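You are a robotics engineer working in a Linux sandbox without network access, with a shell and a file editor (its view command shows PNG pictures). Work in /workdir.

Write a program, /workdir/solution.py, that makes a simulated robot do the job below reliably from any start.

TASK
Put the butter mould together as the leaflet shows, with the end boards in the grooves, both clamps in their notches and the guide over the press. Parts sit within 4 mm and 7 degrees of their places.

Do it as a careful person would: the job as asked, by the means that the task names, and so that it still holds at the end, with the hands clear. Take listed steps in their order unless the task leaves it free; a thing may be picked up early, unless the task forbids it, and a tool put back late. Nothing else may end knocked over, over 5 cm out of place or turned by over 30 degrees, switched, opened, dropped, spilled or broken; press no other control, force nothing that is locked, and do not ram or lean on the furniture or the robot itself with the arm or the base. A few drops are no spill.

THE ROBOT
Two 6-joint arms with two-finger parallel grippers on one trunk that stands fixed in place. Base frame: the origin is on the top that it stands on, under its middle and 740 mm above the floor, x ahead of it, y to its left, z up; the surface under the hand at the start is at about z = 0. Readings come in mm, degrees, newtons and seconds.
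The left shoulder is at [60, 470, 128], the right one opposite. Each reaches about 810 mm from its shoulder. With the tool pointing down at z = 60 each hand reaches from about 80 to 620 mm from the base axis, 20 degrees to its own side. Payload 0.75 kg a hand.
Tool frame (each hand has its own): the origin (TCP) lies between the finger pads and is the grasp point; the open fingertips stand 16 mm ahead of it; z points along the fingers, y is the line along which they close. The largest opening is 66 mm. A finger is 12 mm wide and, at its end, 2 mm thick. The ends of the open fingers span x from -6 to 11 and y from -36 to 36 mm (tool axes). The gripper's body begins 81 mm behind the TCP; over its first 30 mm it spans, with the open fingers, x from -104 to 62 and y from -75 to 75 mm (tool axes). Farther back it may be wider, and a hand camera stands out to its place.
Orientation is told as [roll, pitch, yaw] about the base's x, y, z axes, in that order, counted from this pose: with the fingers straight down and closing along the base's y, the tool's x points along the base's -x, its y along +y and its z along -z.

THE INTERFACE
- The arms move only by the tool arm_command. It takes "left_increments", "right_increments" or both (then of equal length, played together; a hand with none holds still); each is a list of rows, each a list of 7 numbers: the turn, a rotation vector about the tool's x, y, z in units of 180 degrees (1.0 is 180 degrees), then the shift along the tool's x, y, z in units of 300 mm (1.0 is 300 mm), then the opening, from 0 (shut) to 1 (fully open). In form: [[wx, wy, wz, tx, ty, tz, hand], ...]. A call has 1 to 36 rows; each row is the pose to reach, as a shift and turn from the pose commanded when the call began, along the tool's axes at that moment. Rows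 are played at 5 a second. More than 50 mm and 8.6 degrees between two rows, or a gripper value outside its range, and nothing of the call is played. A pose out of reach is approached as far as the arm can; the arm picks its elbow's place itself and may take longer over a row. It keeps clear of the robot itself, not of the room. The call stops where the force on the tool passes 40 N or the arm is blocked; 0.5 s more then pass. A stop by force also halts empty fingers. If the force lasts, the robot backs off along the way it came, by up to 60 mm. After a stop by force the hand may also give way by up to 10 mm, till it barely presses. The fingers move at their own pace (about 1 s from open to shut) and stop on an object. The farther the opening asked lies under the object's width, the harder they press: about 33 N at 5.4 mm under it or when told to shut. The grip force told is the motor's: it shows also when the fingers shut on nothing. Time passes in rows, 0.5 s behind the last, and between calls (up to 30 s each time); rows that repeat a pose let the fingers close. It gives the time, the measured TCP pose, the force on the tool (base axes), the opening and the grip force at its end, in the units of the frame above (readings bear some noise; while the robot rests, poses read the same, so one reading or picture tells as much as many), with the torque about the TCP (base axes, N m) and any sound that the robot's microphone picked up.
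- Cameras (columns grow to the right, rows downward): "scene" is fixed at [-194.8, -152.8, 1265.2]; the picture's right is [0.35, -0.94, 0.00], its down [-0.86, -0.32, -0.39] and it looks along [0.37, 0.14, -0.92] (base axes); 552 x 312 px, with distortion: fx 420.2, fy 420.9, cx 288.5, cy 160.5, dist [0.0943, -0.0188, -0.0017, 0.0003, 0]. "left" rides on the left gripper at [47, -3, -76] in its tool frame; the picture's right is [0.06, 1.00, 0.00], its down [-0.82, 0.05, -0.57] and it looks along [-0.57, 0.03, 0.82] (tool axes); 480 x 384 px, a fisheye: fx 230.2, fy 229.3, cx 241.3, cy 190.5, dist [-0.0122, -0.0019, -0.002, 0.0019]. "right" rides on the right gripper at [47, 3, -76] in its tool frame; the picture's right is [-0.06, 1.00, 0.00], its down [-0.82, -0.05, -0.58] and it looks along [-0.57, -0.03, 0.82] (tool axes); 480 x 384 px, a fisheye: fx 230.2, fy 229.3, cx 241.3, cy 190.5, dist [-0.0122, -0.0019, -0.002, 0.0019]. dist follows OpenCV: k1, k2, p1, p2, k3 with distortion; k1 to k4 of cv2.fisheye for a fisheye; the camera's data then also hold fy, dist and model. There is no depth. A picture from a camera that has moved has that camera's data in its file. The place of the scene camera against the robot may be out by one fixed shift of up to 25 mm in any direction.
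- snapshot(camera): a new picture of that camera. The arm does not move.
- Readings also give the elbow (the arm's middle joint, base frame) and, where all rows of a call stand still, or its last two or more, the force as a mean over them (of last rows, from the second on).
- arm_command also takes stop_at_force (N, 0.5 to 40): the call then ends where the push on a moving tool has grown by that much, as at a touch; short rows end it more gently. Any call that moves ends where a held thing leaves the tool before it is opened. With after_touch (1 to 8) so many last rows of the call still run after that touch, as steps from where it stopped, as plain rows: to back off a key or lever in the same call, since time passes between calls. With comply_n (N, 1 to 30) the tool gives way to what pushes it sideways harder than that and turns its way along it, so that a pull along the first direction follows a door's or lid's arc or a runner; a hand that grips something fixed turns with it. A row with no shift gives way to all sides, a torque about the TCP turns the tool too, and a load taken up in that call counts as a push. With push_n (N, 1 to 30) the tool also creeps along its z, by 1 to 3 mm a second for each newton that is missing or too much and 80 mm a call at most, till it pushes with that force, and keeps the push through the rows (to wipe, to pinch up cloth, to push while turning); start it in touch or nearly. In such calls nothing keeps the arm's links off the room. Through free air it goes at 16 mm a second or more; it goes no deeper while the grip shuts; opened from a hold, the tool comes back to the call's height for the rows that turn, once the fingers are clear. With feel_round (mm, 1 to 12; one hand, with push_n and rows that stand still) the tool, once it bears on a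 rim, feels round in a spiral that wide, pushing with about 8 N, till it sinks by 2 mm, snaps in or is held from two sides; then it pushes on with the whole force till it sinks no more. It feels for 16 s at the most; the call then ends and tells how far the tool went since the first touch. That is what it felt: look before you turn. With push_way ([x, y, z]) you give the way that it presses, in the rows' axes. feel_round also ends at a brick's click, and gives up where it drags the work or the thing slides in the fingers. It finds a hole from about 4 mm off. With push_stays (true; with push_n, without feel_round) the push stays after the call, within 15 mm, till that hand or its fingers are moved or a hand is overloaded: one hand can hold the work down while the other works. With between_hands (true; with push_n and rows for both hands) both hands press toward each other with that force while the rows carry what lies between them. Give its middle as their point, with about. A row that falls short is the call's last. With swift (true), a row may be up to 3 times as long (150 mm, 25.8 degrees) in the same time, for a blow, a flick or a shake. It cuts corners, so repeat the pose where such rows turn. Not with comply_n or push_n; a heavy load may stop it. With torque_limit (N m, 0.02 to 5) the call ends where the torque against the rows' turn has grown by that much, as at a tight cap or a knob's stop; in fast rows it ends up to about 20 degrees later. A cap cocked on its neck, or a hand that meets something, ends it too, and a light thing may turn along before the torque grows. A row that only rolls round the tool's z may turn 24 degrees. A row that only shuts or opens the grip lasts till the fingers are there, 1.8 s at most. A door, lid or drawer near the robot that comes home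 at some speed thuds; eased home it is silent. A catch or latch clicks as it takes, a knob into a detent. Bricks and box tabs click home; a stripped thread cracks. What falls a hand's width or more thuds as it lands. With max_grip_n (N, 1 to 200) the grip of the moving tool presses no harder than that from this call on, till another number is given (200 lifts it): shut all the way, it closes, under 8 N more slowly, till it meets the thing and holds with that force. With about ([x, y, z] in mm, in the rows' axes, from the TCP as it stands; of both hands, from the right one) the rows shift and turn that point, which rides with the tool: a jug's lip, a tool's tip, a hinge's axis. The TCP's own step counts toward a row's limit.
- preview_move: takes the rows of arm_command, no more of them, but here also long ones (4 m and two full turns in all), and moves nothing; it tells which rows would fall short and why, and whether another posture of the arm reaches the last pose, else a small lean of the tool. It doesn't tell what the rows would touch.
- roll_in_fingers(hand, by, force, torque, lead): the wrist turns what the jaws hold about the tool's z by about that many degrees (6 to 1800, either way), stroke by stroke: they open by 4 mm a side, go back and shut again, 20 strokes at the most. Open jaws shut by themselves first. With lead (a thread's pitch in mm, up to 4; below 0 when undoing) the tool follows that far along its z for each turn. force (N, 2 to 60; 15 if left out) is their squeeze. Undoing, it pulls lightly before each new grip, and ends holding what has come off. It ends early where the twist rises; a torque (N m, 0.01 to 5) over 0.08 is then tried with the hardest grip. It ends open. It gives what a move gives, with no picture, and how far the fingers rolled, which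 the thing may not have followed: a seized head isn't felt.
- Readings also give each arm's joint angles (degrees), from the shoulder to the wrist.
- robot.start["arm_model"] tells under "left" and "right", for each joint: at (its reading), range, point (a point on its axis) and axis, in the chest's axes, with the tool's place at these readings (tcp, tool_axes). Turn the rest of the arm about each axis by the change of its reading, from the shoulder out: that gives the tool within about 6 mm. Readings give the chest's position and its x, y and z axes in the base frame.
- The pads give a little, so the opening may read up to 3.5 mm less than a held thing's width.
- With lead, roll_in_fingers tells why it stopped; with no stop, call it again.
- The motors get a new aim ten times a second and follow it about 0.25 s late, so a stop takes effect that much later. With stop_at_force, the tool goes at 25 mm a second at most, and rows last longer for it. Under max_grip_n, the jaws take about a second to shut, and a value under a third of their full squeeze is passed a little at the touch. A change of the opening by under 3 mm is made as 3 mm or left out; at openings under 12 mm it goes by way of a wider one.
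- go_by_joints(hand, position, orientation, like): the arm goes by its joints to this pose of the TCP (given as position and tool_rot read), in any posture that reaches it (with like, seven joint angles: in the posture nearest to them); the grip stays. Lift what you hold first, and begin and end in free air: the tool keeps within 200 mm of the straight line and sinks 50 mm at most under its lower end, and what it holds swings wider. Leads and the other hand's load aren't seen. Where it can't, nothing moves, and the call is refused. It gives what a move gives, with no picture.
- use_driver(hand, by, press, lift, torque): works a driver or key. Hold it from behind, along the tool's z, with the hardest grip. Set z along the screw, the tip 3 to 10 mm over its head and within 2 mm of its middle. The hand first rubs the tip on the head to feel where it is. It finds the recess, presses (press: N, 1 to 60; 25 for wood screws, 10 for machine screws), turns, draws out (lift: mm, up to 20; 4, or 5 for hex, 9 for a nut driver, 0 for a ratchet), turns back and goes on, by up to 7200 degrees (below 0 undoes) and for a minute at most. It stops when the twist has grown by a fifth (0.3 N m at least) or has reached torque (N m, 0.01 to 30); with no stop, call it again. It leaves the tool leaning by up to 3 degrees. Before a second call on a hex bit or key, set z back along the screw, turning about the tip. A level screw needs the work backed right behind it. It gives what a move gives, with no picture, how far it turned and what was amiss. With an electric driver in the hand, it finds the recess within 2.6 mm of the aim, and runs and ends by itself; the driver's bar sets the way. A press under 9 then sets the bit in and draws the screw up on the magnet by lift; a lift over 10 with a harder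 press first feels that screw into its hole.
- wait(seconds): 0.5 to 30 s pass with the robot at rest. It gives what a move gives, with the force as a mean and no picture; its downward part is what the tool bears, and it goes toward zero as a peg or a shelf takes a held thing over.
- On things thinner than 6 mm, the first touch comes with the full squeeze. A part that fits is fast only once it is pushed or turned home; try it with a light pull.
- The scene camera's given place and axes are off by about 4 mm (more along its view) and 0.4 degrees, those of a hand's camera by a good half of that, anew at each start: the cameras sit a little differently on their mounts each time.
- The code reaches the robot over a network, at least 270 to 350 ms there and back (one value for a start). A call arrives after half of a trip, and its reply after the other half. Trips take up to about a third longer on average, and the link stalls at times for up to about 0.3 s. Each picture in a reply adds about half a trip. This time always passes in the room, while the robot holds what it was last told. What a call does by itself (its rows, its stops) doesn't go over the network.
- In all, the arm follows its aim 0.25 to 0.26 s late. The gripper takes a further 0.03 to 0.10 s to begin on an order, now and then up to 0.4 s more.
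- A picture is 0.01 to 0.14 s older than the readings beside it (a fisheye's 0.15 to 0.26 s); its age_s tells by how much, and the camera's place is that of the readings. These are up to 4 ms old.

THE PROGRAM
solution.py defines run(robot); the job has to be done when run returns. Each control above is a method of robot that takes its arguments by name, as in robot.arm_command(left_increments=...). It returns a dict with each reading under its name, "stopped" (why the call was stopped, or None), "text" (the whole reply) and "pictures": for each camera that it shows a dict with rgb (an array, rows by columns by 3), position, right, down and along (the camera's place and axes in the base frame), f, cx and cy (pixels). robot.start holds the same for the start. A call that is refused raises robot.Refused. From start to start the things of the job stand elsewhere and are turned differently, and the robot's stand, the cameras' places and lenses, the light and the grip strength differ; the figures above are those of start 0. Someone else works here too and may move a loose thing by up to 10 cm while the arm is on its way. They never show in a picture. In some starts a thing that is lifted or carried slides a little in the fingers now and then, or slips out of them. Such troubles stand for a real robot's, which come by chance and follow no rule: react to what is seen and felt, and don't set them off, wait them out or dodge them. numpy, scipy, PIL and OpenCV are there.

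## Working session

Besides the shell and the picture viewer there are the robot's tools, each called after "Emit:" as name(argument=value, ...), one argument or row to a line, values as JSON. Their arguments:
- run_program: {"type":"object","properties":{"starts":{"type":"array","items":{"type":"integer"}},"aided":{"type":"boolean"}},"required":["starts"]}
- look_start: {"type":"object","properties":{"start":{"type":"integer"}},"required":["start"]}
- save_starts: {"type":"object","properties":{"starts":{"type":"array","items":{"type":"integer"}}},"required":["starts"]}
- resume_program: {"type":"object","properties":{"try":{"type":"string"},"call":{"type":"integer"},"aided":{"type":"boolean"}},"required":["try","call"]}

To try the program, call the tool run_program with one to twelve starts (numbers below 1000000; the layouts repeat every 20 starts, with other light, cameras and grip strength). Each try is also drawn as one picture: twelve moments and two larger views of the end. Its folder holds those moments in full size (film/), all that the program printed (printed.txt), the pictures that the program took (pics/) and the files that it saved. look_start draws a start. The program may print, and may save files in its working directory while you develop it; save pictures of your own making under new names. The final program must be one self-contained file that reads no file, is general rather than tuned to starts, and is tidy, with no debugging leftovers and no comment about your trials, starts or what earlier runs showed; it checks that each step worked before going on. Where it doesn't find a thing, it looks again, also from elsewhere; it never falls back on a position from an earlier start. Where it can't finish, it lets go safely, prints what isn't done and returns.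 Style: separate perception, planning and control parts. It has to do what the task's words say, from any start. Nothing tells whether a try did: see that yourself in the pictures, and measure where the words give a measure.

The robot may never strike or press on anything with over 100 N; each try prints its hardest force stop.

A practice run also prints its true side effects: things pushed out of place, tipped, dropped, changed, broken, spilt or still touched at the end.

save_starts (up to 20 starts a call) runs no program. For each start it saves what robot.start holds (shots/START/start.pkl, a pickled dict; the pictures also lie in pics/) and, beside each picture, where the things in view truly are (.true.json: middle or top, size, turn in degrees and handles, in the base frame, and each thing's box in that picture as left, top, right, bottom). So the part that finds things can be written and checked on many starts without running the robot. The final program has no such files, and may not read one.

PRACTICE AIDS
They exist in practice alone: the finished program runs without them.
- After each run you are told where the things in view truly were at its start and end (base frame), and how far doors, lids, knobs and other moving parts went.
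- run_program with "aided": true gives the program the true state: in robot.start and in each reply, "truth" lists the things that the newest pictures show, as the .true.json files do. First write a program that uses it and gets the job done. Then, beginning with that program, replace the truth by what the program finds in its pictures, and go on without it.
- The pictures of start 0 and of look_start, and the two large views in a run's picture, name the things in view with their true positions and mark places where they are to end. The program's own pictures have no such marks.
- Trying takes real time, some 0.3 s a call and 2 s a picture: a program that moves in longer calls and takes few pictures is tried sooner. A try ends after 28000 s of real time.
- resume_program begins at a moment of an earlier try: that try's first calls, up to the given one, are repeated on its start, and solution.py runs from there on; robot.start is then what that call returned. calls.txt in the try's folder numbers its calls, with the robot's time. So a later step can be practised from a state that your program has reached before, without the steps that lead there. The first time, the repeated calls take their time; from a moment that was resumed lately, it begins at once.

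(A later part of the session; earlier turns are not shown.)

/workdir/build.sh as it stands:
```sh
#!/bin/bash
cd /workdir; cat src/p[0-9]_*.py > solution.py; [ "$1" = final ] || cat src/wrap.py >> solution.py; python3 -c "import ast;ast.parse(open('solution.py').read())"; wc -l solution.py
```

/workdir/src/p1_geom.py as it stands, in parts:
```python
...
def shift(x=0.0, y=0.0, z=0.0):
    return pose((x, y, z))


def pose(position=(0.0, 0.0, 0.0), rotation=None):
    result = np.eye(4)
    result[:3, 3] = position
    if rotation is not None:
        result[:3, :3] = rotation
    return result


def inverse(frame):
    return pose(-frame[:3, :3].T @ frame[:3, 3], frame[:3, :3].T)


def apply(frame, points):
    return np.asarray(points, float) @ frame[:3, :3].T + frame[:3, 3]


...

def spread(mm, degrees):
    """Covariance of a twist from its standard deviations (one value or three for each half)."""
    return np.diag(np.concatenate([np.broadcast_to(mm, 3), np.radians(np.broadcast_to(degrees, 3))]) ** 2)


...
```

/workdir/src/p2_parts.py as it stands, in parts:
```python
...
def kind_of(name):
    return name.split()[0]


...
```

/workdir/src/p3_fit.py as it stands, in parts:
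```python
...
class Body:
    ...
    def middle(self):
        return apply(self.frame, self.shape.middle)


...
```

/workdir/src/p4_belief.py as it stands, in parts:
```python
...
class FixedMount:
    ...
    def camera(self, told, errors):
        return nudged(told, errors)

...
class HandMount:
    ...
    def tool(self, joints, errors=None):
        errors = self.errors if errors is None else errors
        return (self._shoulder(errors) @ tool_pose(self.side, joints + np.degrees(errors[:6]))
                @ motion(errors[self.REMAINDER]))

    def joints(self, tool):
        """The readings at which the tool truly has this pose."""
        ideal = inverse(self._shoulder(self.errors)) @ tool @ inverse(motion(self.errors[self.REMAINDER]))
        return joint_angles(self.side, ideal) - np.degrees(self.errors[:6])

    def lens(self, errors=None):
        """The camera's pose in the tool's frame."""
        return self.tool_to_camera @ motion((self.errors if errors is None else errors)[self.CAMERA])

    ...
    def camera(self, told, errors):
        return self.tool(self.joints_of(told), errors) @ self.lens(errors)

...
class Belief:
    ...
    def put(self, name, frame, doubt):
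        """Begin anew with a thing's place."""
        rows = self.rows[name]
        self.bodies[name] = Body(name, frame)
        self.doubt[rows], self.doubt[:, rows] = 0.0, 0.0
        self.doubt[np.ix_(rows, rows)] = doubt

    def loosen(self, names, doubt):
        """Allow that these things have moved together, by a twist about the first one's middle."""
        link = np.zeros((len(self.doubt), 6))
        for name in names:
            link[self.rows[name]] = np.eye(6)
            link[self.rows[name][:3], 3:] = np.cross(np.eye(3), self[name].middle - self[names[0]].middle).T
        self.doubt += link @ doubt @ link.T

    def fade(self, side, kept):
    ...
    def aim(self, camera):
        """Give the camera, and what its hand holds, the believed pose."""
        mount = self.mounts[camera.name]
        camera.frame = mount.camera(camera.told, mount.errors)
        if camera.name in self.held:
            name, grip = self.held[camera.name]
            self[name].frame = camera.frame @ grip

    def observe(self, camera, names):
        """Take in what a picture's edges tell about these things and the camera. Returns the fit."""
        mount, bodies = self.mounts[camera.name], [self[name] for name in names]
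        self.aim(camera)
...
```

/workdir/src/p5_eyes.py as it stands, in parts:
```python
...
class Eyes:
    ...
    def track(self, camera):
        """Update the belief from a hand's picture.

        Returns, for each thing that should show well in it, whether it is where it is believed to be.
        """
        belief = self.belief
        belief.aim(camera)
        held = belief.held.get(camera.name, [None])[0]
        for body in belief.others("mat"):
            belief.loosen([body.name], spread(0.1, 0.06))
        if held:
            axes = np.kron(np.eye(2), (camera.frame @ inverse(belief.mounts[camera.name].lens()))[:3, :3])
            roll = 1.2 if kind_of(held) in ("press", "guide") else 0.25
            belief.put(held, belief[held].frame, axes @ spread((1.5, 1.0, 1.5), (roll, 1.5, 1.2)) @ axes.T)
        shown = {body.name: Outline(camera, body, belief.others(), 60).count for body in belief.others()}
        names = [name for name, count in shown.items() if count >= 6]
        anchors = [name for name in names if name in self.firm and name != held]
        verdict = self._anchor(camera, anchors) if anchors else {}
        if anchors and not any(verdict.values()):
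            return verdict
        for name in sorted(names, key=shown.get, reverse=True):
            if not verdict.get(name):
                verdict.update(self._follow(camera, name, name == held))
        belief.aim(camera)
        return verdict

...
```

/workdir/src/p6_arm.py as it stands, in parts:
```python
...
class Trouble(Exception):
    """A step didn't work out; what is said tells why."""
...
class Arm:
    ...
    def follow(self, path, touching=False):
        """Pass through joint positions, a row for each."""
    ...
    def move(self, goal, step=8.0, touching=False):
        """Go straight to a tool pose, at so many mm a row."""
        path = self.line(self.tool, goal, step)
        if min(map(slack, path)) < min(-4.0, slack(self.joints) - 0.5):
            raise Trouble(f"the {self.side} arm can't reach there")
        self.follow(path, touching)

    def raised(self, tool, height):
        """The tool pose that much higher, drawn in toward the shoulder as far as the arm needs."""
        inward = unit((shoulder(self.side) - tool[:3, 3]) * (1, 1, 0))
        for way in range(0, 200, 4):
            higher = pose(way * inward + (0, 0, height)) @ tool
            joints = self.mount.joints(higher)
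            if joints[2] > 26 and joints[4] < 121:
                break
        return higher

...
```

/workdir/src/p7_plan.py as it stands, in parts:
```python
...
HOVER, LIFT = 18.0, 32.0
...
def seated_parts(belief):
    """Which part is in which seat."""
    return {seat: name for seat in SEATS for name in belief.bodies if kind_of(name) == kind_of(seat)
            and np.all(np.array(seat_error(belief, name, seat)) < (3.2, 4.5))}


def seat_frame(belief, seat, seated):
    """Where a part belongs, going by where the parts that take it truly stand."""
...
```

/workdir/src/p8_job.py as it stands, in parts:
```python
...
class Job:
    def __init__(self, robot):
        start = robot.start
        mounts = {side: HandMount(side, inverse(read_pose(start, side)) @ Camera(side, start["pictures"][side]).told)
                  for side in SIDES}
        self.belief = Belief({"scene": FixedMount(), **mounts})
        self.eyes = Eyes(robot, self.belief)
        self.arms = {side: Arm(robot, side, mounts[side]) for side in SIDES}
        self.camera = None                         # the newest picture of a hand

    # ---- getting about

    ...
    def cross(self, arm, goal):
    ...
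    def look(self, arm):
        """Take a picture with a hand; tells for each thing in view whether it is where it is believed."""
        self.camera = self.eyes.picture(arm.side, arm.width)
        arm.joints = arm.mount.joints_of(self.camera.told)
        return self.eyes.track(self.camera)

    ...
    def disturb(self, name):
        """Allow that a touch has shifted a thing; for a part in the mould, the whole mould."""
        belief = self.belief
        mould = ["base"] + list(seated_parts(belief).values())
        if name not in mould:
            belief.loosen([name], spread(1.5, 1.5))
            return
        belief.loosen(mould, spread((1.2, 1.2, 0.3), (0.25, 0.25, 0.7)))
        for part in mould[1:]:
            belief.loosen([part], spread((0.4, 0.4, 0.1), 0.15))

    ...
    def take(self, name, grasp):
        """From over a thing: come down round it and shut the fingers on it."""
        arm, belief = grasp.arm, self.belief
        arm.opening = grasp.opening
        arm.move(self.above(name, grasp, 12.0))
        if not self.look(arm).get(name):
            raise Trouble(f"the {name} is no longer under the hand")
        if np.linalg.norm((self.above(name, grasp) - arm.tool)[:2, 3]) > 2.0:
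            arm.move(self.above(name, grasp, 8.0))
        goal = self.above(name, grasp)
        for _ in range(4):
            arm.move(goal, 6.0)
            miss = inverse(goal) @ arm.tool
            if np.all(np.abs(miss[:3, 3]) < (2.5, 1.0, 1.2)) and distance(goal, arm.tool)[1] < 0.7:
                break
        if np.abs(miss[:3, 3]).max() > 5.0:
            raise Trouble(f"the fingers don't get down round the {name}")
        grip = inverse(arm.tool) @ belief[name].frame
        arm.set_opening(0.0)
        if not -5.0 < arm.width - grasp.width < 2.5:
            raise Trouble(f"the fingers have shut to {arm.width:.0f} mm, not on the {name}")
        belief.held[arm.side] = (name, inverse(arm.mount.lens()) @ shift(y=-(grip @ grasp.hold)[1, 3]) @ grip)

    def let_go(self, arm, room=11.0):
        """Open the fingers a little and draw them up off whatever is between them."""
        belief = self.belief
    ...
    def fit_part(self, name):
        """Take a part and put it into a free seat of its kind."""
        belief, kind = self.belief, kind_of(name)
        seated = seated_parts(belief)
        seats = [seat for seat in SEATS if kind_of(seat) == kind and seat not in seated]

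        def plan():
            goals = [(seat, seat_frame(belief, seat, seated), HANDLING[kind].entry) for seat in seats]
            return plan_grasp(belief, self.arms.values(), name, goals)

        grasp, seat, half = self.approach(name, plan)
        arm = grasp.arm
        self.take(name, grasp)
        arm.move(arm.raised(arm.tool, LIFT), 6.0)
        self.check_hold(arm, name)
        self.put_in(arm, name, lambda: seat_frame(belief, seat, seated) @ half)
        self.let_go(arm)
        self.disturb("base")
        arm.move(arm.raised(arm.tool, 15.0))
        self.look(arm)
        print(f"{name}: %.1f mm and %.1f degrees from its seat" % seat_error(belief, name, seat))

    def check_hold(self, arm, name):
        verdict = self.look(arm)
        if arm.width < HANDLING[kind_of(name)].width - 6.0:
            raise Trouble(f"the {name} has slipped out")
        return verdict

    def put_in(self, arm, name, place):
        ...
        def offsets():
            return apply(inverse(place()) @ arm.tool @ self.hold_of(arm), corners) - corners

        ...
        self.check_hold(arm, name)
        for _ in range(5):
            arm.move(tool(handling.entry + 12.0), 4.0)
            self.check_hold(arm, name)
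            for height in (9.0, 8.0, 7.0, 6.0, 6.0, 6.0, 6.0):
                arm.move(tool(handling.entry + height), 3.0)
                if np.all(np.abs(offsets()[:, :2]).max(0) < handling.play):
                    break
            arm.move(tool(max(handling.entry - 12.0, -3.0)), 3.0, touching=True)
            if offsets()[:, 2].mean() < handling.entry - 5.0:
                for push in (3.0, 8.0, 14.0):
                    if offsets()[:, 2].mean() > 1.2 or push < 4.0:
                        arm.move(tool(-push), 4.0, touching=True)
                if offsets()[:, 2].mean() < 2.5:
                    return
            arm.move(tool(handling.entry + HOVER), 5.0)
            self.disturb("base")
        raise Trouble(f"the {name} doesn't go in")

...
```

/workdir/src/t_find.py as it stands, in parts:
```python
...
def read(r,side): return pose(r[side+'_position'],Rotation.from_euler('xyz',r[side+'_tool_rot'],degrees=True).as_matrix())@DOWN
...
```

View /workdir/view/a.png

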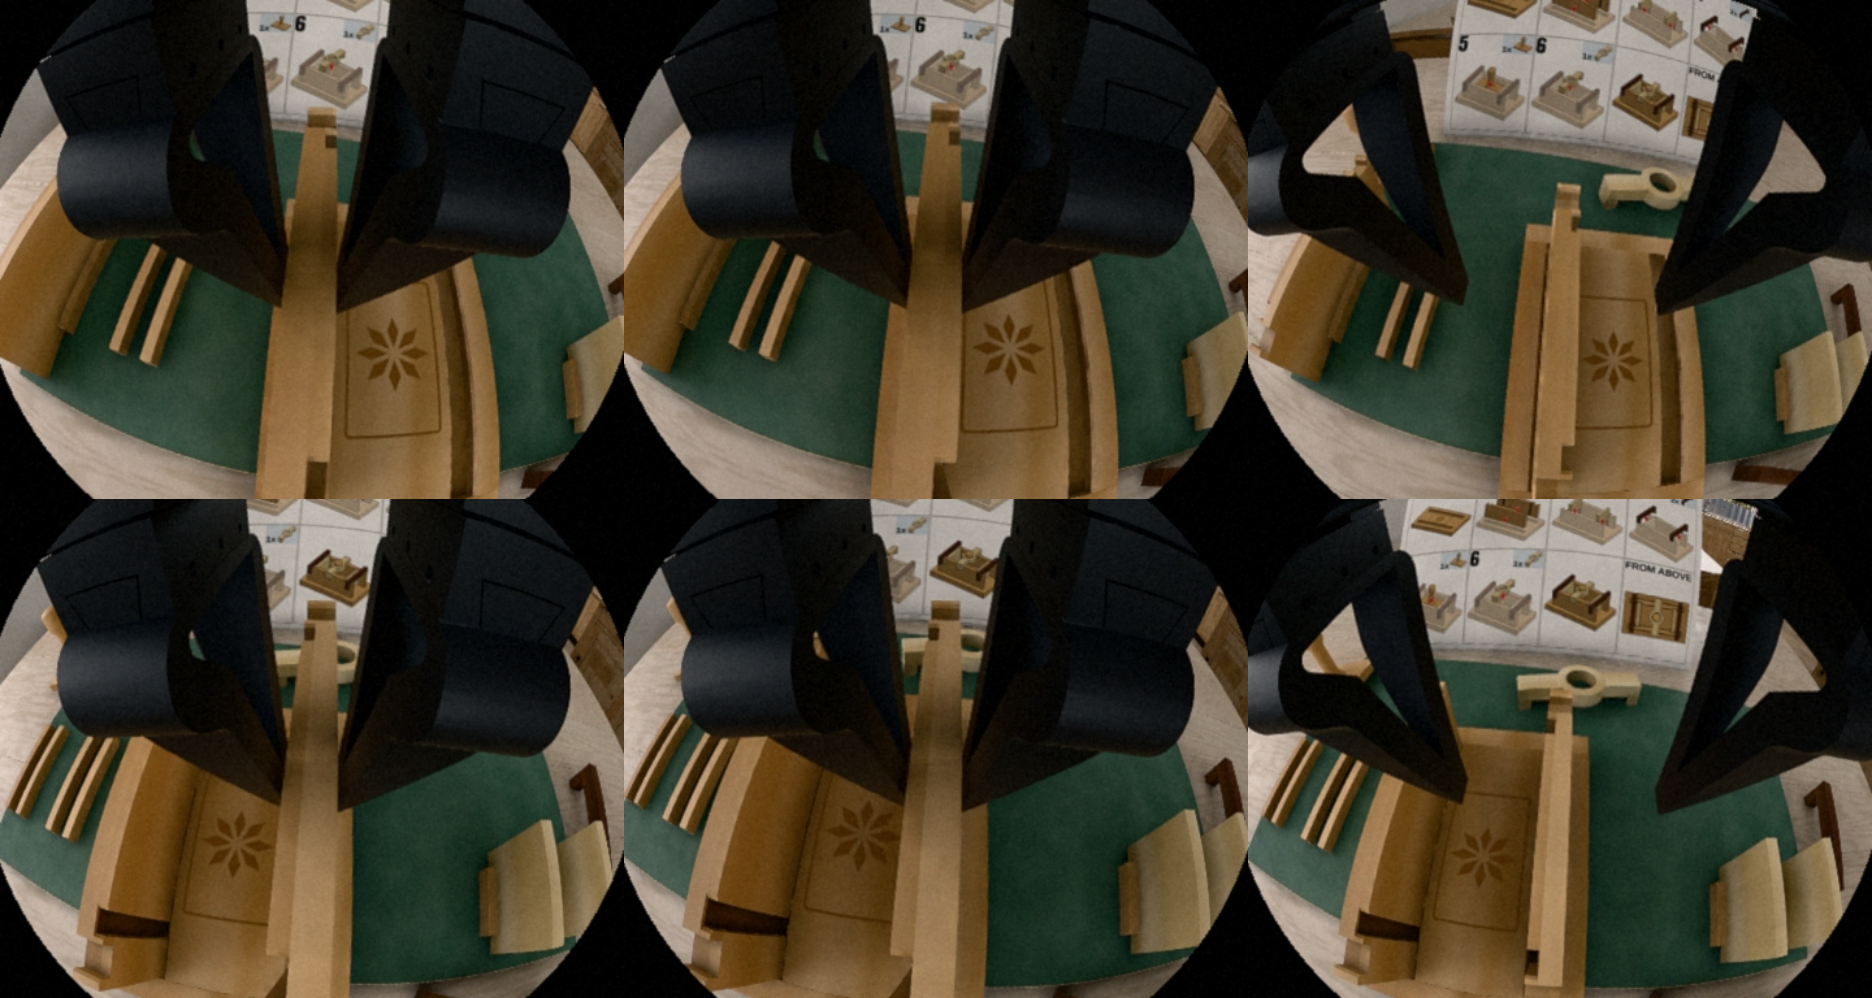

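```bash
cd /workdir && python3 - <<'E'
import re
def sub(f,a,b,n=1):
    s=open(f).read(); assert s.count(a)>=1,(f,a); open(f,'w').write(s.replace(a,b) if n==0 else s.replace(a,b,n))
f='src/p4_belief.py'
sub(f,'''    def loosen(self, names, doubt):
        """Allow that these things have moved together, by a twist about the first one's middle."""
        link = np.zeros((len(self.doubt), 6))
        for name in names:
            link[self.rows[name]] = np.eye(6)
            link[self.rows[name][:3], 3:] = np.cross(np.eye(3), self[name].middle - self[names[0]].middle).T
        self.doubt += link @ doubt @ link.T
''','''    def _lever(self, name, carrier):
        """The twist of a thing for a twist of another one that carries it."""
        link = np.eye(6)
        link[:3, 3:] = np.cross(np.eye(3), self[name].middle - self[carrier].middle).T
        return link

    def attach(self, name, frame, carrier, doubt):
        """Begin anew with the place of a thing that sits in another one."""
        self.put(name, frame, np.zeros((6, 6)))
        link = np.eye(len(self.doubt))
        link[np.ix_(self.rows[name], self.rows[carrier])] = self._lever(name, carrier)
        self.doubt = link @ self.doubt @ link.T
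        self.loosen([name], doubt)

    def loosen(self, names, doubt):
        """Allow that these things have moved together, by a twist about the first one's middle."""
        link = np.zeros((len(self.doubt), 6))
        for name in names:
            link[self.rows[name]] = self._lever(name, names[0])
        self.doubt += link @ doubt @ link.T
''')
sub(f,'''            name, grip = self.held[camera.name]
            self[name].frame = camera.frame @ grip
''','''            name, grip = self.held[camera.name]
            rows, axes = self.rows[name], np.kron(np.eye(2), (camera.frame @ grip @ inverse(self[name].frame))[:3, :3])
            self.doubt[rows] = axes @ self.doubt[rows]
            self.doubt[:, rows] = self.doubt[:, rows] @ axes.T
            self[name].frame = camera.frame @ grip
''')
f='src/p1_geom.py'
sub(f,'''def spread(mm, degrees):
    """Covariance of a twist from its standard deviations (one value or three for each half)."""
    return np.diag(np.concatenate([np.broadcast_to(mm, 3), np.radians(np.broadcast_to(degrees, 3))]) ** 2)
''','''def spread(mm, degrees, frame=np.eye(4)):
    """Covariance of a twist from its standard deviations (one value, or three along a frame's axes)."""
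    root = np.kron(np.eye(2), frame[:3, :3]) * np.concatenate([np.broadcast_to(mm, 3), np.radians(np.broadcast_to(degrees, 3))])
    return root @ root.T
''')
f='src/p5_eyes.py'
sub(f,'''        if held:
            axes = np.kron(np.eye(2), (camera.frame @ inverse(belief.mounts[camera.name].lens()))[:3, :3])
            roll = 1.2 if kind_of(held) in ("press", "guide") else 0.25
            belief.put(held, belief[held].frame, axes @ spread((1.5, 1.0, 1.5), (roll, 1.5, 1.2)) @ axes.T)
''','')
f='src/p8_job.py'
sub(f,'''        self.camera = None                         # the newest picture of a hand
''','''        self.camera = None                         # the newest picture of a hand
        self.seated = {}                           # for each filled seat: the part in it
''')
sub(f,'''        mould = ["base"] + list(seated_parts(belief).values())''','''        mould = ["base", *self.seated.values()]''')
sub(f,'''        belief.held[arm.side] = (name, inverse(arm.mount.lens()) @ shift(y=-(grip @ grasp.hold)[1, 3]) @ grip)
''','''        belief.held[arm.side] = (name, inverse(arm.mount.lens()) @ shift(y=-(grip @ grasp.hold)[1, 3]) @ grip)
        roll = 1.5 if kind_of(name) in ("press", "guide") else 0.3
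        belief.put(name, belief[name].frame, spread((0.7, 1.0, 0.8), (roll, 0.7, 1.0), arm.tool))
''')
sub(f,'''        seated = seated_parts(belief)
        seats =''','''        seated = self.seated
        seats =''')
sub(f,'''        self.let_go(arm)
        self.disturb("base")
        arm.move(arm.raised(arm.tool, 15.0))
''','''        self.disturb("base")
        self.look(arm)
        print("depth", apply(inverse(seat_frame(belief, seat, seated)) @ belief[name].frame, [(-50, 0, 0), (50, 0, 0)]).ravel())
        self.let_go(arm)
        frame = seat_frame(belief, seat, seated) @ half
        belief.attach(name, frame, "base", spread((0.5, 0.5, 0.2), (0.4, 0.1, 0.3), frame))
        self.eyes.firm.add(name)
        seated[seat] = name
        arm.move(arm.raised(arm.tool, 15.0))
''')
s=open(f).read()
a=s.index('            arm.move(tool(max(handling.entry - 12.0, -3.0))'); b=s.index('            arm.move(tool(handling.entry + HOVER), 5.0)')
s=s[:a]+'''            inside = max(handling.entry - 7.0, 2.5)
            press = tool(inside - 3.5)
            arm.move(press, 2.0, touching=True)
            for size in (1.5, 2.5, 3.5, 4.5):
                if offsets()[:, 2].mean() < inside:
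                    break
                arm.wiggle(press, place(), size)
            if offsets()[:, 2].mean() < inside:
                for push in (3.0, 8.0, 14.0):
                    if offsets()[:, 2].mean() > 2.0 or push < 4.0:
                        arm.move(tool(-push), 4.0, touching=True)
                if offsets()[:, 2].mean() < 2.8:
                    return
'''+s[b:]
s=s.replace('''            self.disturb("base")
        raise Trouble(f"the {name} doesn't go in")''','''            self.disturb("base")
            self.belief.loosen([name], spread((1.0, 0.3, 1.5), (0.3, 2.0, 0.5), arm.tool))
        raise Trouble(f"the {name} doesn't go in")''')
open(f,'w').write(s)
f='src/p6_arm.py'
sub(f,'''    def raised(self''','''    def wiggle(self, tool, axes, size):
        """Go to and fro about a tool pose, along and across the level axes of a frame."""
        ways = [(1, 0), (1, 0), (0, 0), (-1, 0), (-1, 0), (0, 0), (0, 1), (0, 1), (0, 0), (0, -1), (0, -1), (0, 0)]
        self.follow([self.mount.joints(pose(size * axes[:3, :2] @ way) @ tool) for way in ways], touching=True)

    def raised(self''')
E
./build.sh
```

```text
1672 solution.py
```

Emit:
run_program(
  starts=[15,1,4],
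  aided=true,
)

```text
start 15: the program ran to its end; ended at 532 s after 263 calls; force stops 0; side effects: bm press is still touched; picture: runs/009_start15/film.png
truly, at the start (base frame, mm): butter mould base middle [227.0, 9.0, 22.0], turned 7.0 degrees; long mould side middle [290.0, 160.0, 48.0], turned 180.0 degrees; mould end board middle [245.0, -175.0, 44.0], turned -90.0 degrees; mould clamp middle [309.0, -315.0, 19.0], turned 78.0 degrees; long mould side middle [290.0, 235.0, 48.0], turned 0.0 degrees; mould end board middle [245.0, -240.0, 44.0], turned -90.0 degrees; mould clamp middle [159.0, -178.0, 19.0], turned 162.0 degrees; butter press middle [437.0, 276.0, 60.0], turned 88.0 degrees; press guide middle [452.0, -39.0, 25.0], turned 16.0 degrees; butter mould board middle [345.0, -5.0, 12.0], turned -90.0 degrees; butter mould leaflet middle [639.0, 28.0, 133.0], turned -86.0 degrees
truly, at the end (base frame, mm): butter mould base middle [266.0, 13.0, 22.0], turned 2.0 degrees; long mould side middle [264.0, 94.0, 35.0], turned -178.0 degrees; mould end board middle [186.0, 0.0, 48.0], turned 24.0 degrees; mould clamp middle [155.0, 21.0, 40.0], turned 1.0 degrees; long mould side middle [276.0, -83.0, 31.0], turned 0.0 degrees; mould end board middle [326.0, 5.0, 67.0], turned 4.0 degrees; mould clamp middle [344.0, 28.0, 60.0], turned -178.0 degrees; butter press middle [261.0, -3.0, 169.0], turned 3.0 degrees; press guide middle [452.0, -39.0, 25.0], turned 16.0 degrees; butter mould board middle [345.0, -5.0, 12.0], turned -90.0 degrees; butter mould leaflet middle [639.0, 28.0, 133.0], turned -86.0 degrees
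D1 base CLAMP1 CLAMP2 guide PRESS hold [-2.1  1.  91. ] [ -0.3  -6.8 -30.4]
    #240 l n1 at[262.6  -5.6 198.6] miss[ 0.  -0.9  0.9][-0.3  0.1 -0.1] F[-5.  13.9 -6.9] w26.9
    #241 l n1 at[263.4  -6.3 195.8] miss[ 0.8 -1.6 -0.9][-0.1 -0.4  0.3] F[ 3.2 -5.7  3.6] w26.9
    #242 l n1 at[262.9  -4.4 195.8] miss[0.4 0.3 0.1][ 0.4 -0.2 -0. ] F[ 1.2 -3.2 -3.1] w26.9
    #243 l n1 at[262.8  -5.9 196. ] miss[ 0.2 -1.3  1.3][-0.1 -0.2 -0.1] F[  7.8 -17.7   5. ] w26.9
    #244 l n1 at[264.1  -4.4 195.2] miss[1.5 0.2 0.5][-0.2 -0.3 -0.2] F[  7.4 -17.8   4.8] w26.9
    #245 l n1 at[262.4  -4.8 195.9] miss[-0.2 -0.1  1.2][-0.4  0.2  0.1] F[  4.7 -10.1   0.1] w26.9
    #246 l n1 at[262.8  -3.2 196.4] miss[0.2 1.5 1.7][-0.1  0.1  0.2] F[ 0.1  1.2 -6.4] w26.9
    #247 l n10T at[262.2  -5.  175.9] miss[-0.5 -0.9 -2.3][ 0.4  0.  -0.2] F[ 2.  -5.5  3.5] w26.9
    #248 l n14T at[264.5  -4.2 130.9] miss[ 1.4 -2.  10.2][-0.8 -0.6  0.2] F[ 2.2 -4.8 14.2] w26.9
    #249 l n4T at[264.8  -4.2 130.1] miss[ 1.7 -2.2 14.4][-1.4 -0.6  0.3] F[ 0.6 -0.5 14.5] w26.9
    #250 l n6T at[265.4  -4.2 129.2] miss[ 2.3 -2.4 19.4][-2.2 -0.9  0.2] F[-1.1  0.6 19.2] w26.9
    #251 l n16 at[260.5  -5.3 204.5] miss[-2.  -0.3 -2.2][ 0.1  0.2 -0.1] F[-5.7 13.1 -7.2] w26.9
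    #252 l n2 at[263.4  -5.2 201.6] miss[ 0.8 -0.4  0.9][ 0.1  0.1 -0.2] F[ 1.8 -4.6  2.8] w26.9
  #253 v55 t509 look left d[-0.1 -0.3 -0. ] mat side1 SIDE2 END1 base CLAMP1 CLAMP2 guide PRESS end2 hold [-2.1  1.  91.1] [ -0.3  -6.8 -30.4]
    #254 l n2 at[264.2  -7.1 197.7] miss[ 1.3  0.8 -0. ][-0.1  0.2 -0.1] F[-4.   8.8 -3. ] w26.9
    #255 l n1 at[262.5  -7.7 194.5] miss[-0.4  0.1 -2.2][ 0.5 -0.   0.3] F[-5.7 13.6 -7. ] w26.9
    #256 l n2 at[263.8  -7.7 196. ] miss[0.9 0.1 0.2][ 0.2 -0.  -0.2] F[  5.8 -13.    1.6] w26.9
    #257 l n1 at[264.   -8.6 195.9] miss[ 1.1 -0.9  1.1][-0.3 -0.  -0.1] F[  7.5 -17.6   4.8] w26.9
    #258 l n1 at[263.4  -7.2 194. ] miss[ 0.5  0.6 -0.8][-0.3 -0.1  0.1] F[  7.3 -16.4   2.8] w26.9
    #259 l n8T at[263.3  -7.9 178.6] miss[ 0.1 -0.8  0.3][-0.  -0.   0.3] F[ 2.2 -5.   3. ] w26.9
    #260 l n15T at[264.2  -6.9 129.9] miss[ 0.5 -2.   9.1][-0.7 -0.5  0.3] F[ 2.5 -5.8 13.6] w26.9
    #261 l n4T at[264.9  -7.2 129.3] miss[ 1.2 -2.5 13.5][-1.3 -0.7  0.1] F[ 2.  -4.4 16.5] w26.9
    #262 l n5T at[265.3  -7.3 128.7] miss[ 1.5 -2.8 18.9][-2.1 -1.  -0. ] F[-0.7  0.8 15.8] w26.9
    #263 l n16 at[261.5  -7.5 206.9] miss[-1.4  0.7  0.1][0.1 0.1 0.2] F[-5.9 14.8 -7.2] w26.9
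Not done: the press doesn't go in

start 1: the program ran to its end; ended at 666 s after 299 calls; force stops 0; side effects: none; picture: runs/009_start1/film.png
truly, at the start (base frame, mm): butter mould base middle [249.0, 5.0, 23.0], turned -86.0 degrees; long mould side middle [249.0, 170.0, 48.0], turned -176.0 degrees; mould end board middle [225.0, -167.0, 44.0], turned -86.0 degrees; mould clamp middle [330.0, -293.0, 19.0], turned -86.0 degrees; long mould side middle [244.0, 245.0, 48.0], turned 4.0 degrees; mould end board middle [229.0, -232.0, 44.0], turned -86.0 degrees; mould clamp middle [423.0, -231.0, 25.0], turned 12.0 degrees; butter press middle [285.0, 337.0, 55.0], turned 76.0 degrees; press guide middle [410.0, -43.0, 25.0], turned -105.0 degrees; butter mould board middle [314.0, 9.0, 12.0], turned -86.0 degrees; butter mould leaflet middle [631.0, -93.0, 133.0], turned -91.0 degrees
truly, at the end (base frame, mm): butter mould base middle [235.0, -14.0, 23.0], turned -85.0 degrees; long mould side middle [193.0, -18.0, 63.0], turned -85.0 degrees; mould end board middle [243.0, -74.0, 72.0], turned -85.0 degrees; mould clamp middle [225.0, -91.0, 81.0], turned -83.0 degrees; long mould side middle [309.0, -8.0, 42.0], turned 95.0 degrees; mould end board middle [234.0, 46.0, 72.0], turned 95.0 degrees; mould clamp middle [228.0, 63.0, 82.0], turned -84.0 degrees; butter press middle [235.0, -16.0, 85.0], turned -84.0 degrees; press guide middle [230.0, -17.0, 90.0], turned -86.0 degrees
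t ['guide']
    #274 l n23 at[320.8 448.1 244.6] miss[ 0.8 -1.9  6.6][-1.4 -0.9 -0.2] F[ 7.8 -1.4  3.4] w66.0
    #275 r n33 at[405.2 -35.7  82.1] miss[-2.4  2.9 -6.9][-1.2  0.1  0.3] F[2.1 2.7 2.7] w66.0
  #276 v60 t618 look right d[0.5 0.6 0.6] mat guide 
== take ['guide']
    #277 r n3 at[407.8 -40.7  64.4] miss[ 0.3 -1.9 -2.6][-0.3  0.3 -0.6] F[11.5 14.1 -0.5] w66.0
  #278 v61 t620 look right d[-0.  -0.3  0.2] mat guide 
    #279 r n1 at[406.4 -38.   63.1] miss[-1.1  0.8  0.3][-0.  -0.1  0.2] F[10.3 12.8 -2. ] w66.0
    #280 r n4 at[407.8 -38.7  44.4] miss[0.4 0.1 2.5][ 0.  0. -0.] F[-1.9 -4.   1.3] w66.0
    #281 r n1 at[407.6 -39.1  42.1] miss[ 0.2 -0.3  0.2][ 0.   0.  -0.1] F[1.  2.6 3.5] w66.0
    #282 opening 0 -> 46.2 f32.5 at[407.7 -38.9  41. ]
    #283 r n6 at[407.7 -39.3  68.9] miss[ 0.  -0.4 -4.1][-0.3  0.   0. ] F[ 2.   3.7 -4.7] w46.2
  #284 v62 t630 look right d[-0.2 -0.3  0.2] MAT hold [ 1.4  0.8 31.5] [   0.    -6.  -150.1]
== put_in ['guide']
    #285 r n28 at[229.  -14.3 194.8] miss[-1.5  0.7  2.2][ 0.4 -0.4  0.3] F[ 5.3 13.7  2.9] w46.2
  #286 v63 t638 look right d[-0.9 -0.9 -0. ] mat side1 SIDE2 end1 CLAMP1 CLAMP2 PRESS guide hold [ 1.8  0.7 30. ] [   0.6   -6.6 -149.6]
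    #287 r n5 at[231.3 -16.  179.9] miss[ 1.3 -1.7  2.6][-0.1 -0.3  0.1] F[ 3.5 10.8  3. ] w46.2
  #288 v64 t641 look right d[ 0.2 -0.5  0.1] mat side1 SIDE2 end1 END2 CLAMP1 clamp2 PRESS guide hold [ 1.8  0.7 29.9] [   0.5   -6.6 -149.5]
    #289 r n3 at[228.7 -14.1 172.7] miss[-1.1 -0.1 -1.5][ 0.1  0.  -0.1] F[0.5 1.  3.4] w46.2
    #290 r n1 at[229.1 -14.  170.4] miss[-0.7  0.1 -2.8][-0.3  0.2 -0.1] F[ -3.6 -10.   -3.2] w46.2
    #291 r n8T at[231.5 -14.1 155.7] miss[ 1.7 -0.1  1. ][ 0.  -0.3 -0.1] F[-0.1  0.1  3.4] w46.2
    #292 r n11T at[231.2 -13.9 117.4] miss[1.5 0.1 2.1][ 0.2 -0.2 -0.2] F[0.1 1.4 4.4] w46.2
  #293 v65 t652 look right d[-0.4 -0.5 -0.1] mat side1 SIDE2 end1 CLAMP1 CLAMP2 PRESS guide hold [ 1.8  0.6 30. ] [   0.5   -6.7 -149.4]
depth [-50.8  -0.3  -1.4  49.2   0.3  -1.3]
    #295 opening 57 -> 57.2 f0.1 at[232.  -14.2 117.2]
    #296 r n6 at[231.9 -14.5 157.9] miss[-0.1 -0.3 -1.3][0.  0.  0.2] F[ 0.6  2.6 -4.6] w57.2
    #297 r n2 at[231.3 -15.1 172.8] miss[-0.6 -0.6 -0.1][0.1 0.1 0.1] F[ 0.5  2.1 -5. ] w66.0
  #298 v66 t659 look right d[-0.1 -0.5  0.4] mat SIDE1 SIDE2 end1 END2 CLAMP1 clamp2 PRESS GUIDE 
guide: 1.7 mm and 0.6 degrees from its seat
    #299 r n21 at[ 318.9 -448.5  242.4] miss[-1.1  1.5  4.4][ 1.  -1.  -0.1] F[6.  0.2 1.8] w66.0

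start 4: the program ran to its end; ended at 540 s after 264 calls; force stops 0; side effects: none; picture: runs/009_start4/film.png
truly, at the start (base frame, mm): butter mould base middle [196.0, 52.0, 21.0], turned 150.0 degrees; long mould side middle [286.0, 186.0, 48.0], turned -180.0 degrees; mould end board middle [244.0, -149.0, 44.0], turned -90.0 degrees; mould clamp middle [494.0, -148.0, 30.0], turned -178.0 degrees; long mould side middle [285.0, 261.0, 48.0], turned 0.0 degrees; mould end board middle [244.0, -214.0, 44.0], turned -90.0 degrees; mould clamp middle [434.0, -170.0, 30.0], turned -3.0 degrees; butter press middle [451.0, 207.0, 61.0], turned -86.0 degrees; press guide middle [426.0, -1.0, 25.0], turned 159.0 degrees; butter mould board middle [342.0, 21.0, 12.0], turned -90.0 degrees; butter mould leaflet middle [634.0, -25.0, 133.0], turned -88.0 degrees
truly, at the end (base frame, mm): butter mould base middle [265.0, 54.0, 22.0], turned 176.0 degrees; long mould side middle [268.0, 97.0, 62.0], turned 176.0 degrees; mould end board middle [205.0, 59.0, 66.0], turned -4.0 degrees; mould clamp middle [187.0, 60.0, 89.0], turned 176.0 degrees; long mould side middle [262.0, 12.0, 62.0], turned -4.0 degrees; mould end board middle [325.0, 50.0, 67.0], turned -4.0 degrees; mould clamp middle [341.0, 49.0, 91.0], turned -4.0 degrees; butter press middle [266.0, 55.0, 84.0], turned -4.0 degrees; press guide middle [266.0, 54.0, 101.0], turned 176.0 degrees
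 -1.4][0.  0.4 0.1] F[ 14.  -16.8   1.1] w65.7
  #240 v60 t492 look left d[-0.3 -0.8  0.6] mat END2 BASE guide 
== take ['guide']
    #241 l n3 at[419.6  -0.7  69.4] miss[ 0.9 -1.2  2.9][-0.1 -0.1 -0.1] F[ 13.4 -14.5   0.5] w65.7
  #242 v61 t494 look left d[-0.7 -0.9 -0.2] mat END2 BASE guide 
    #243 l n1 at[418.3   0.5  59.6] miss[-0.5  0.  -2.9][-0.   0.1 -0.1] F[ 15.  -17.4   0.6] w65.7
    #244 l n3 at[418.6   0.2  44.8] miss[-0.2 -0.3  2.9][-0.1 -0.1  0.2] F[ 1.  -1.9  3.1] w65.7
    #245 l n1 at[417.8   1.3  39. ] miss[-1.1  0.8 -2.8][ 0.3  0.2 -0. ] F[-8.5 11.7 -0.3] w65.7
    #246 l n1 at[419.3  -0.3  39.2] miss[ 0.5 -0.8 -2.7][-0.1 -0.2 -0.2] F[-0.2  1.3  0.2] w65.7
    #247 l n1 at[419.    0.2  39.1] miss[ 0.2 -0.3 -2.8][0.1 0.  0.2] F[ 0.1 -1.  -0.2] w65.7
    #248 opening 0 -> 46.8 f32.9 at[418.3   0.8  39. ]
    #249 l n6 at[417.8   1.4  72.4] miss[-0.5  0.6  1.3][ 0.1  0.2 -0.3] F[-1.1  0.9 -4.6] w46.8
  #250 v62 t506 look left d[-0.6 -1.   0.3] mat END2 BASE guide hold [ 2.6  0.2 28.8] [   0.6  -11.9 -179.9]
== put_in ['guide']
    #251 l n30 at[254.4  56.6 191.7] miss[-0.5  2.9  3.1][-0.5 -0.3 -0. ] F[  7.  -10.4   2.6] w46.8
  #252 v63 t514 look left d[-0.9 -0.3  0.2] mat side1 SIDE2 END1 end2 clamp1 clamp2 press guide hold [ 2.6  0.2 28.8] [   0.7  -11.9 -179.9]
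    #253 l n5 at[255.1  54.6 174.8] miss[-0.4  0.8  0.2][-0.1 -0.3  0.2] F[ 1.5 -0.6  2.9] w46.8
  #254 v64 t518 look left d[-0.5 -0.6  0.2] mat side1 side2 END1 end2 clamp1 clamp2 PRESS guide hold [ 2.6  0.2 28.7] [   0.7  -12.  -179.8]
    #255 l n2 at[255.6  54.4 171.2] miss[ 0.3  0.5 -0.3][ 0.  -0.1 -0. ] F[ 1.3 -1.5  2.6] w46.8
    #256 l n10T at[256.1  54.1 152.1] miss[0.7 0.1 0.1][ 0.1 -0.1  0.2] F[-0.4 -1.1  3.5] w46.8
    #257 l n10T at[257.   54.2 115.4] miss[ 1.5 -0.   2.9][-0.3 -0.1  0.4] F[ 0.7 -1.9  9.4] w46.8
  #258 v65 t526 look left d[-0.5 -0.9  0.1] mat SIDE1 side2 END1 end2 clamp1 clamp2 press guide hold [ 2.6  0.2 28.7] [   0.7  -12.2 -179.8]
depth [ 50.8   0.7  -0.1 -49.2   0.1  -0.4]
    #260 opening 58 -> 57.7 f0.1 at[257.1  54.8 115.5]
    #261 l n7 at[256.3  55.7 155.6] miss[-0.9  0.9 -2. ][0.2 0.3 0.1] F[ 0.8 -0.1 -5.2] w57.7
    #262 l n2 at[256.4  56.2 171.1] miss[0.2 0.5 0.5][-0.2 -0.1  0.2] F[ 0.7 -0.3 -6. ] w65.7
  #263 v66 t534 look left d[-0.7 -1.   0.6] mat side1 side2 END1 END2 clamp1 clamp2 press guide 
guide: 2.1 mm and 0.4 degrees from its seat
    #264 l n18 at[319.7 450.2 240.2] miss[-0.3  0.2  2.2][-0.9 -0.6  0.1] F[ 4.6 -0.4  1.1] w65.7
```

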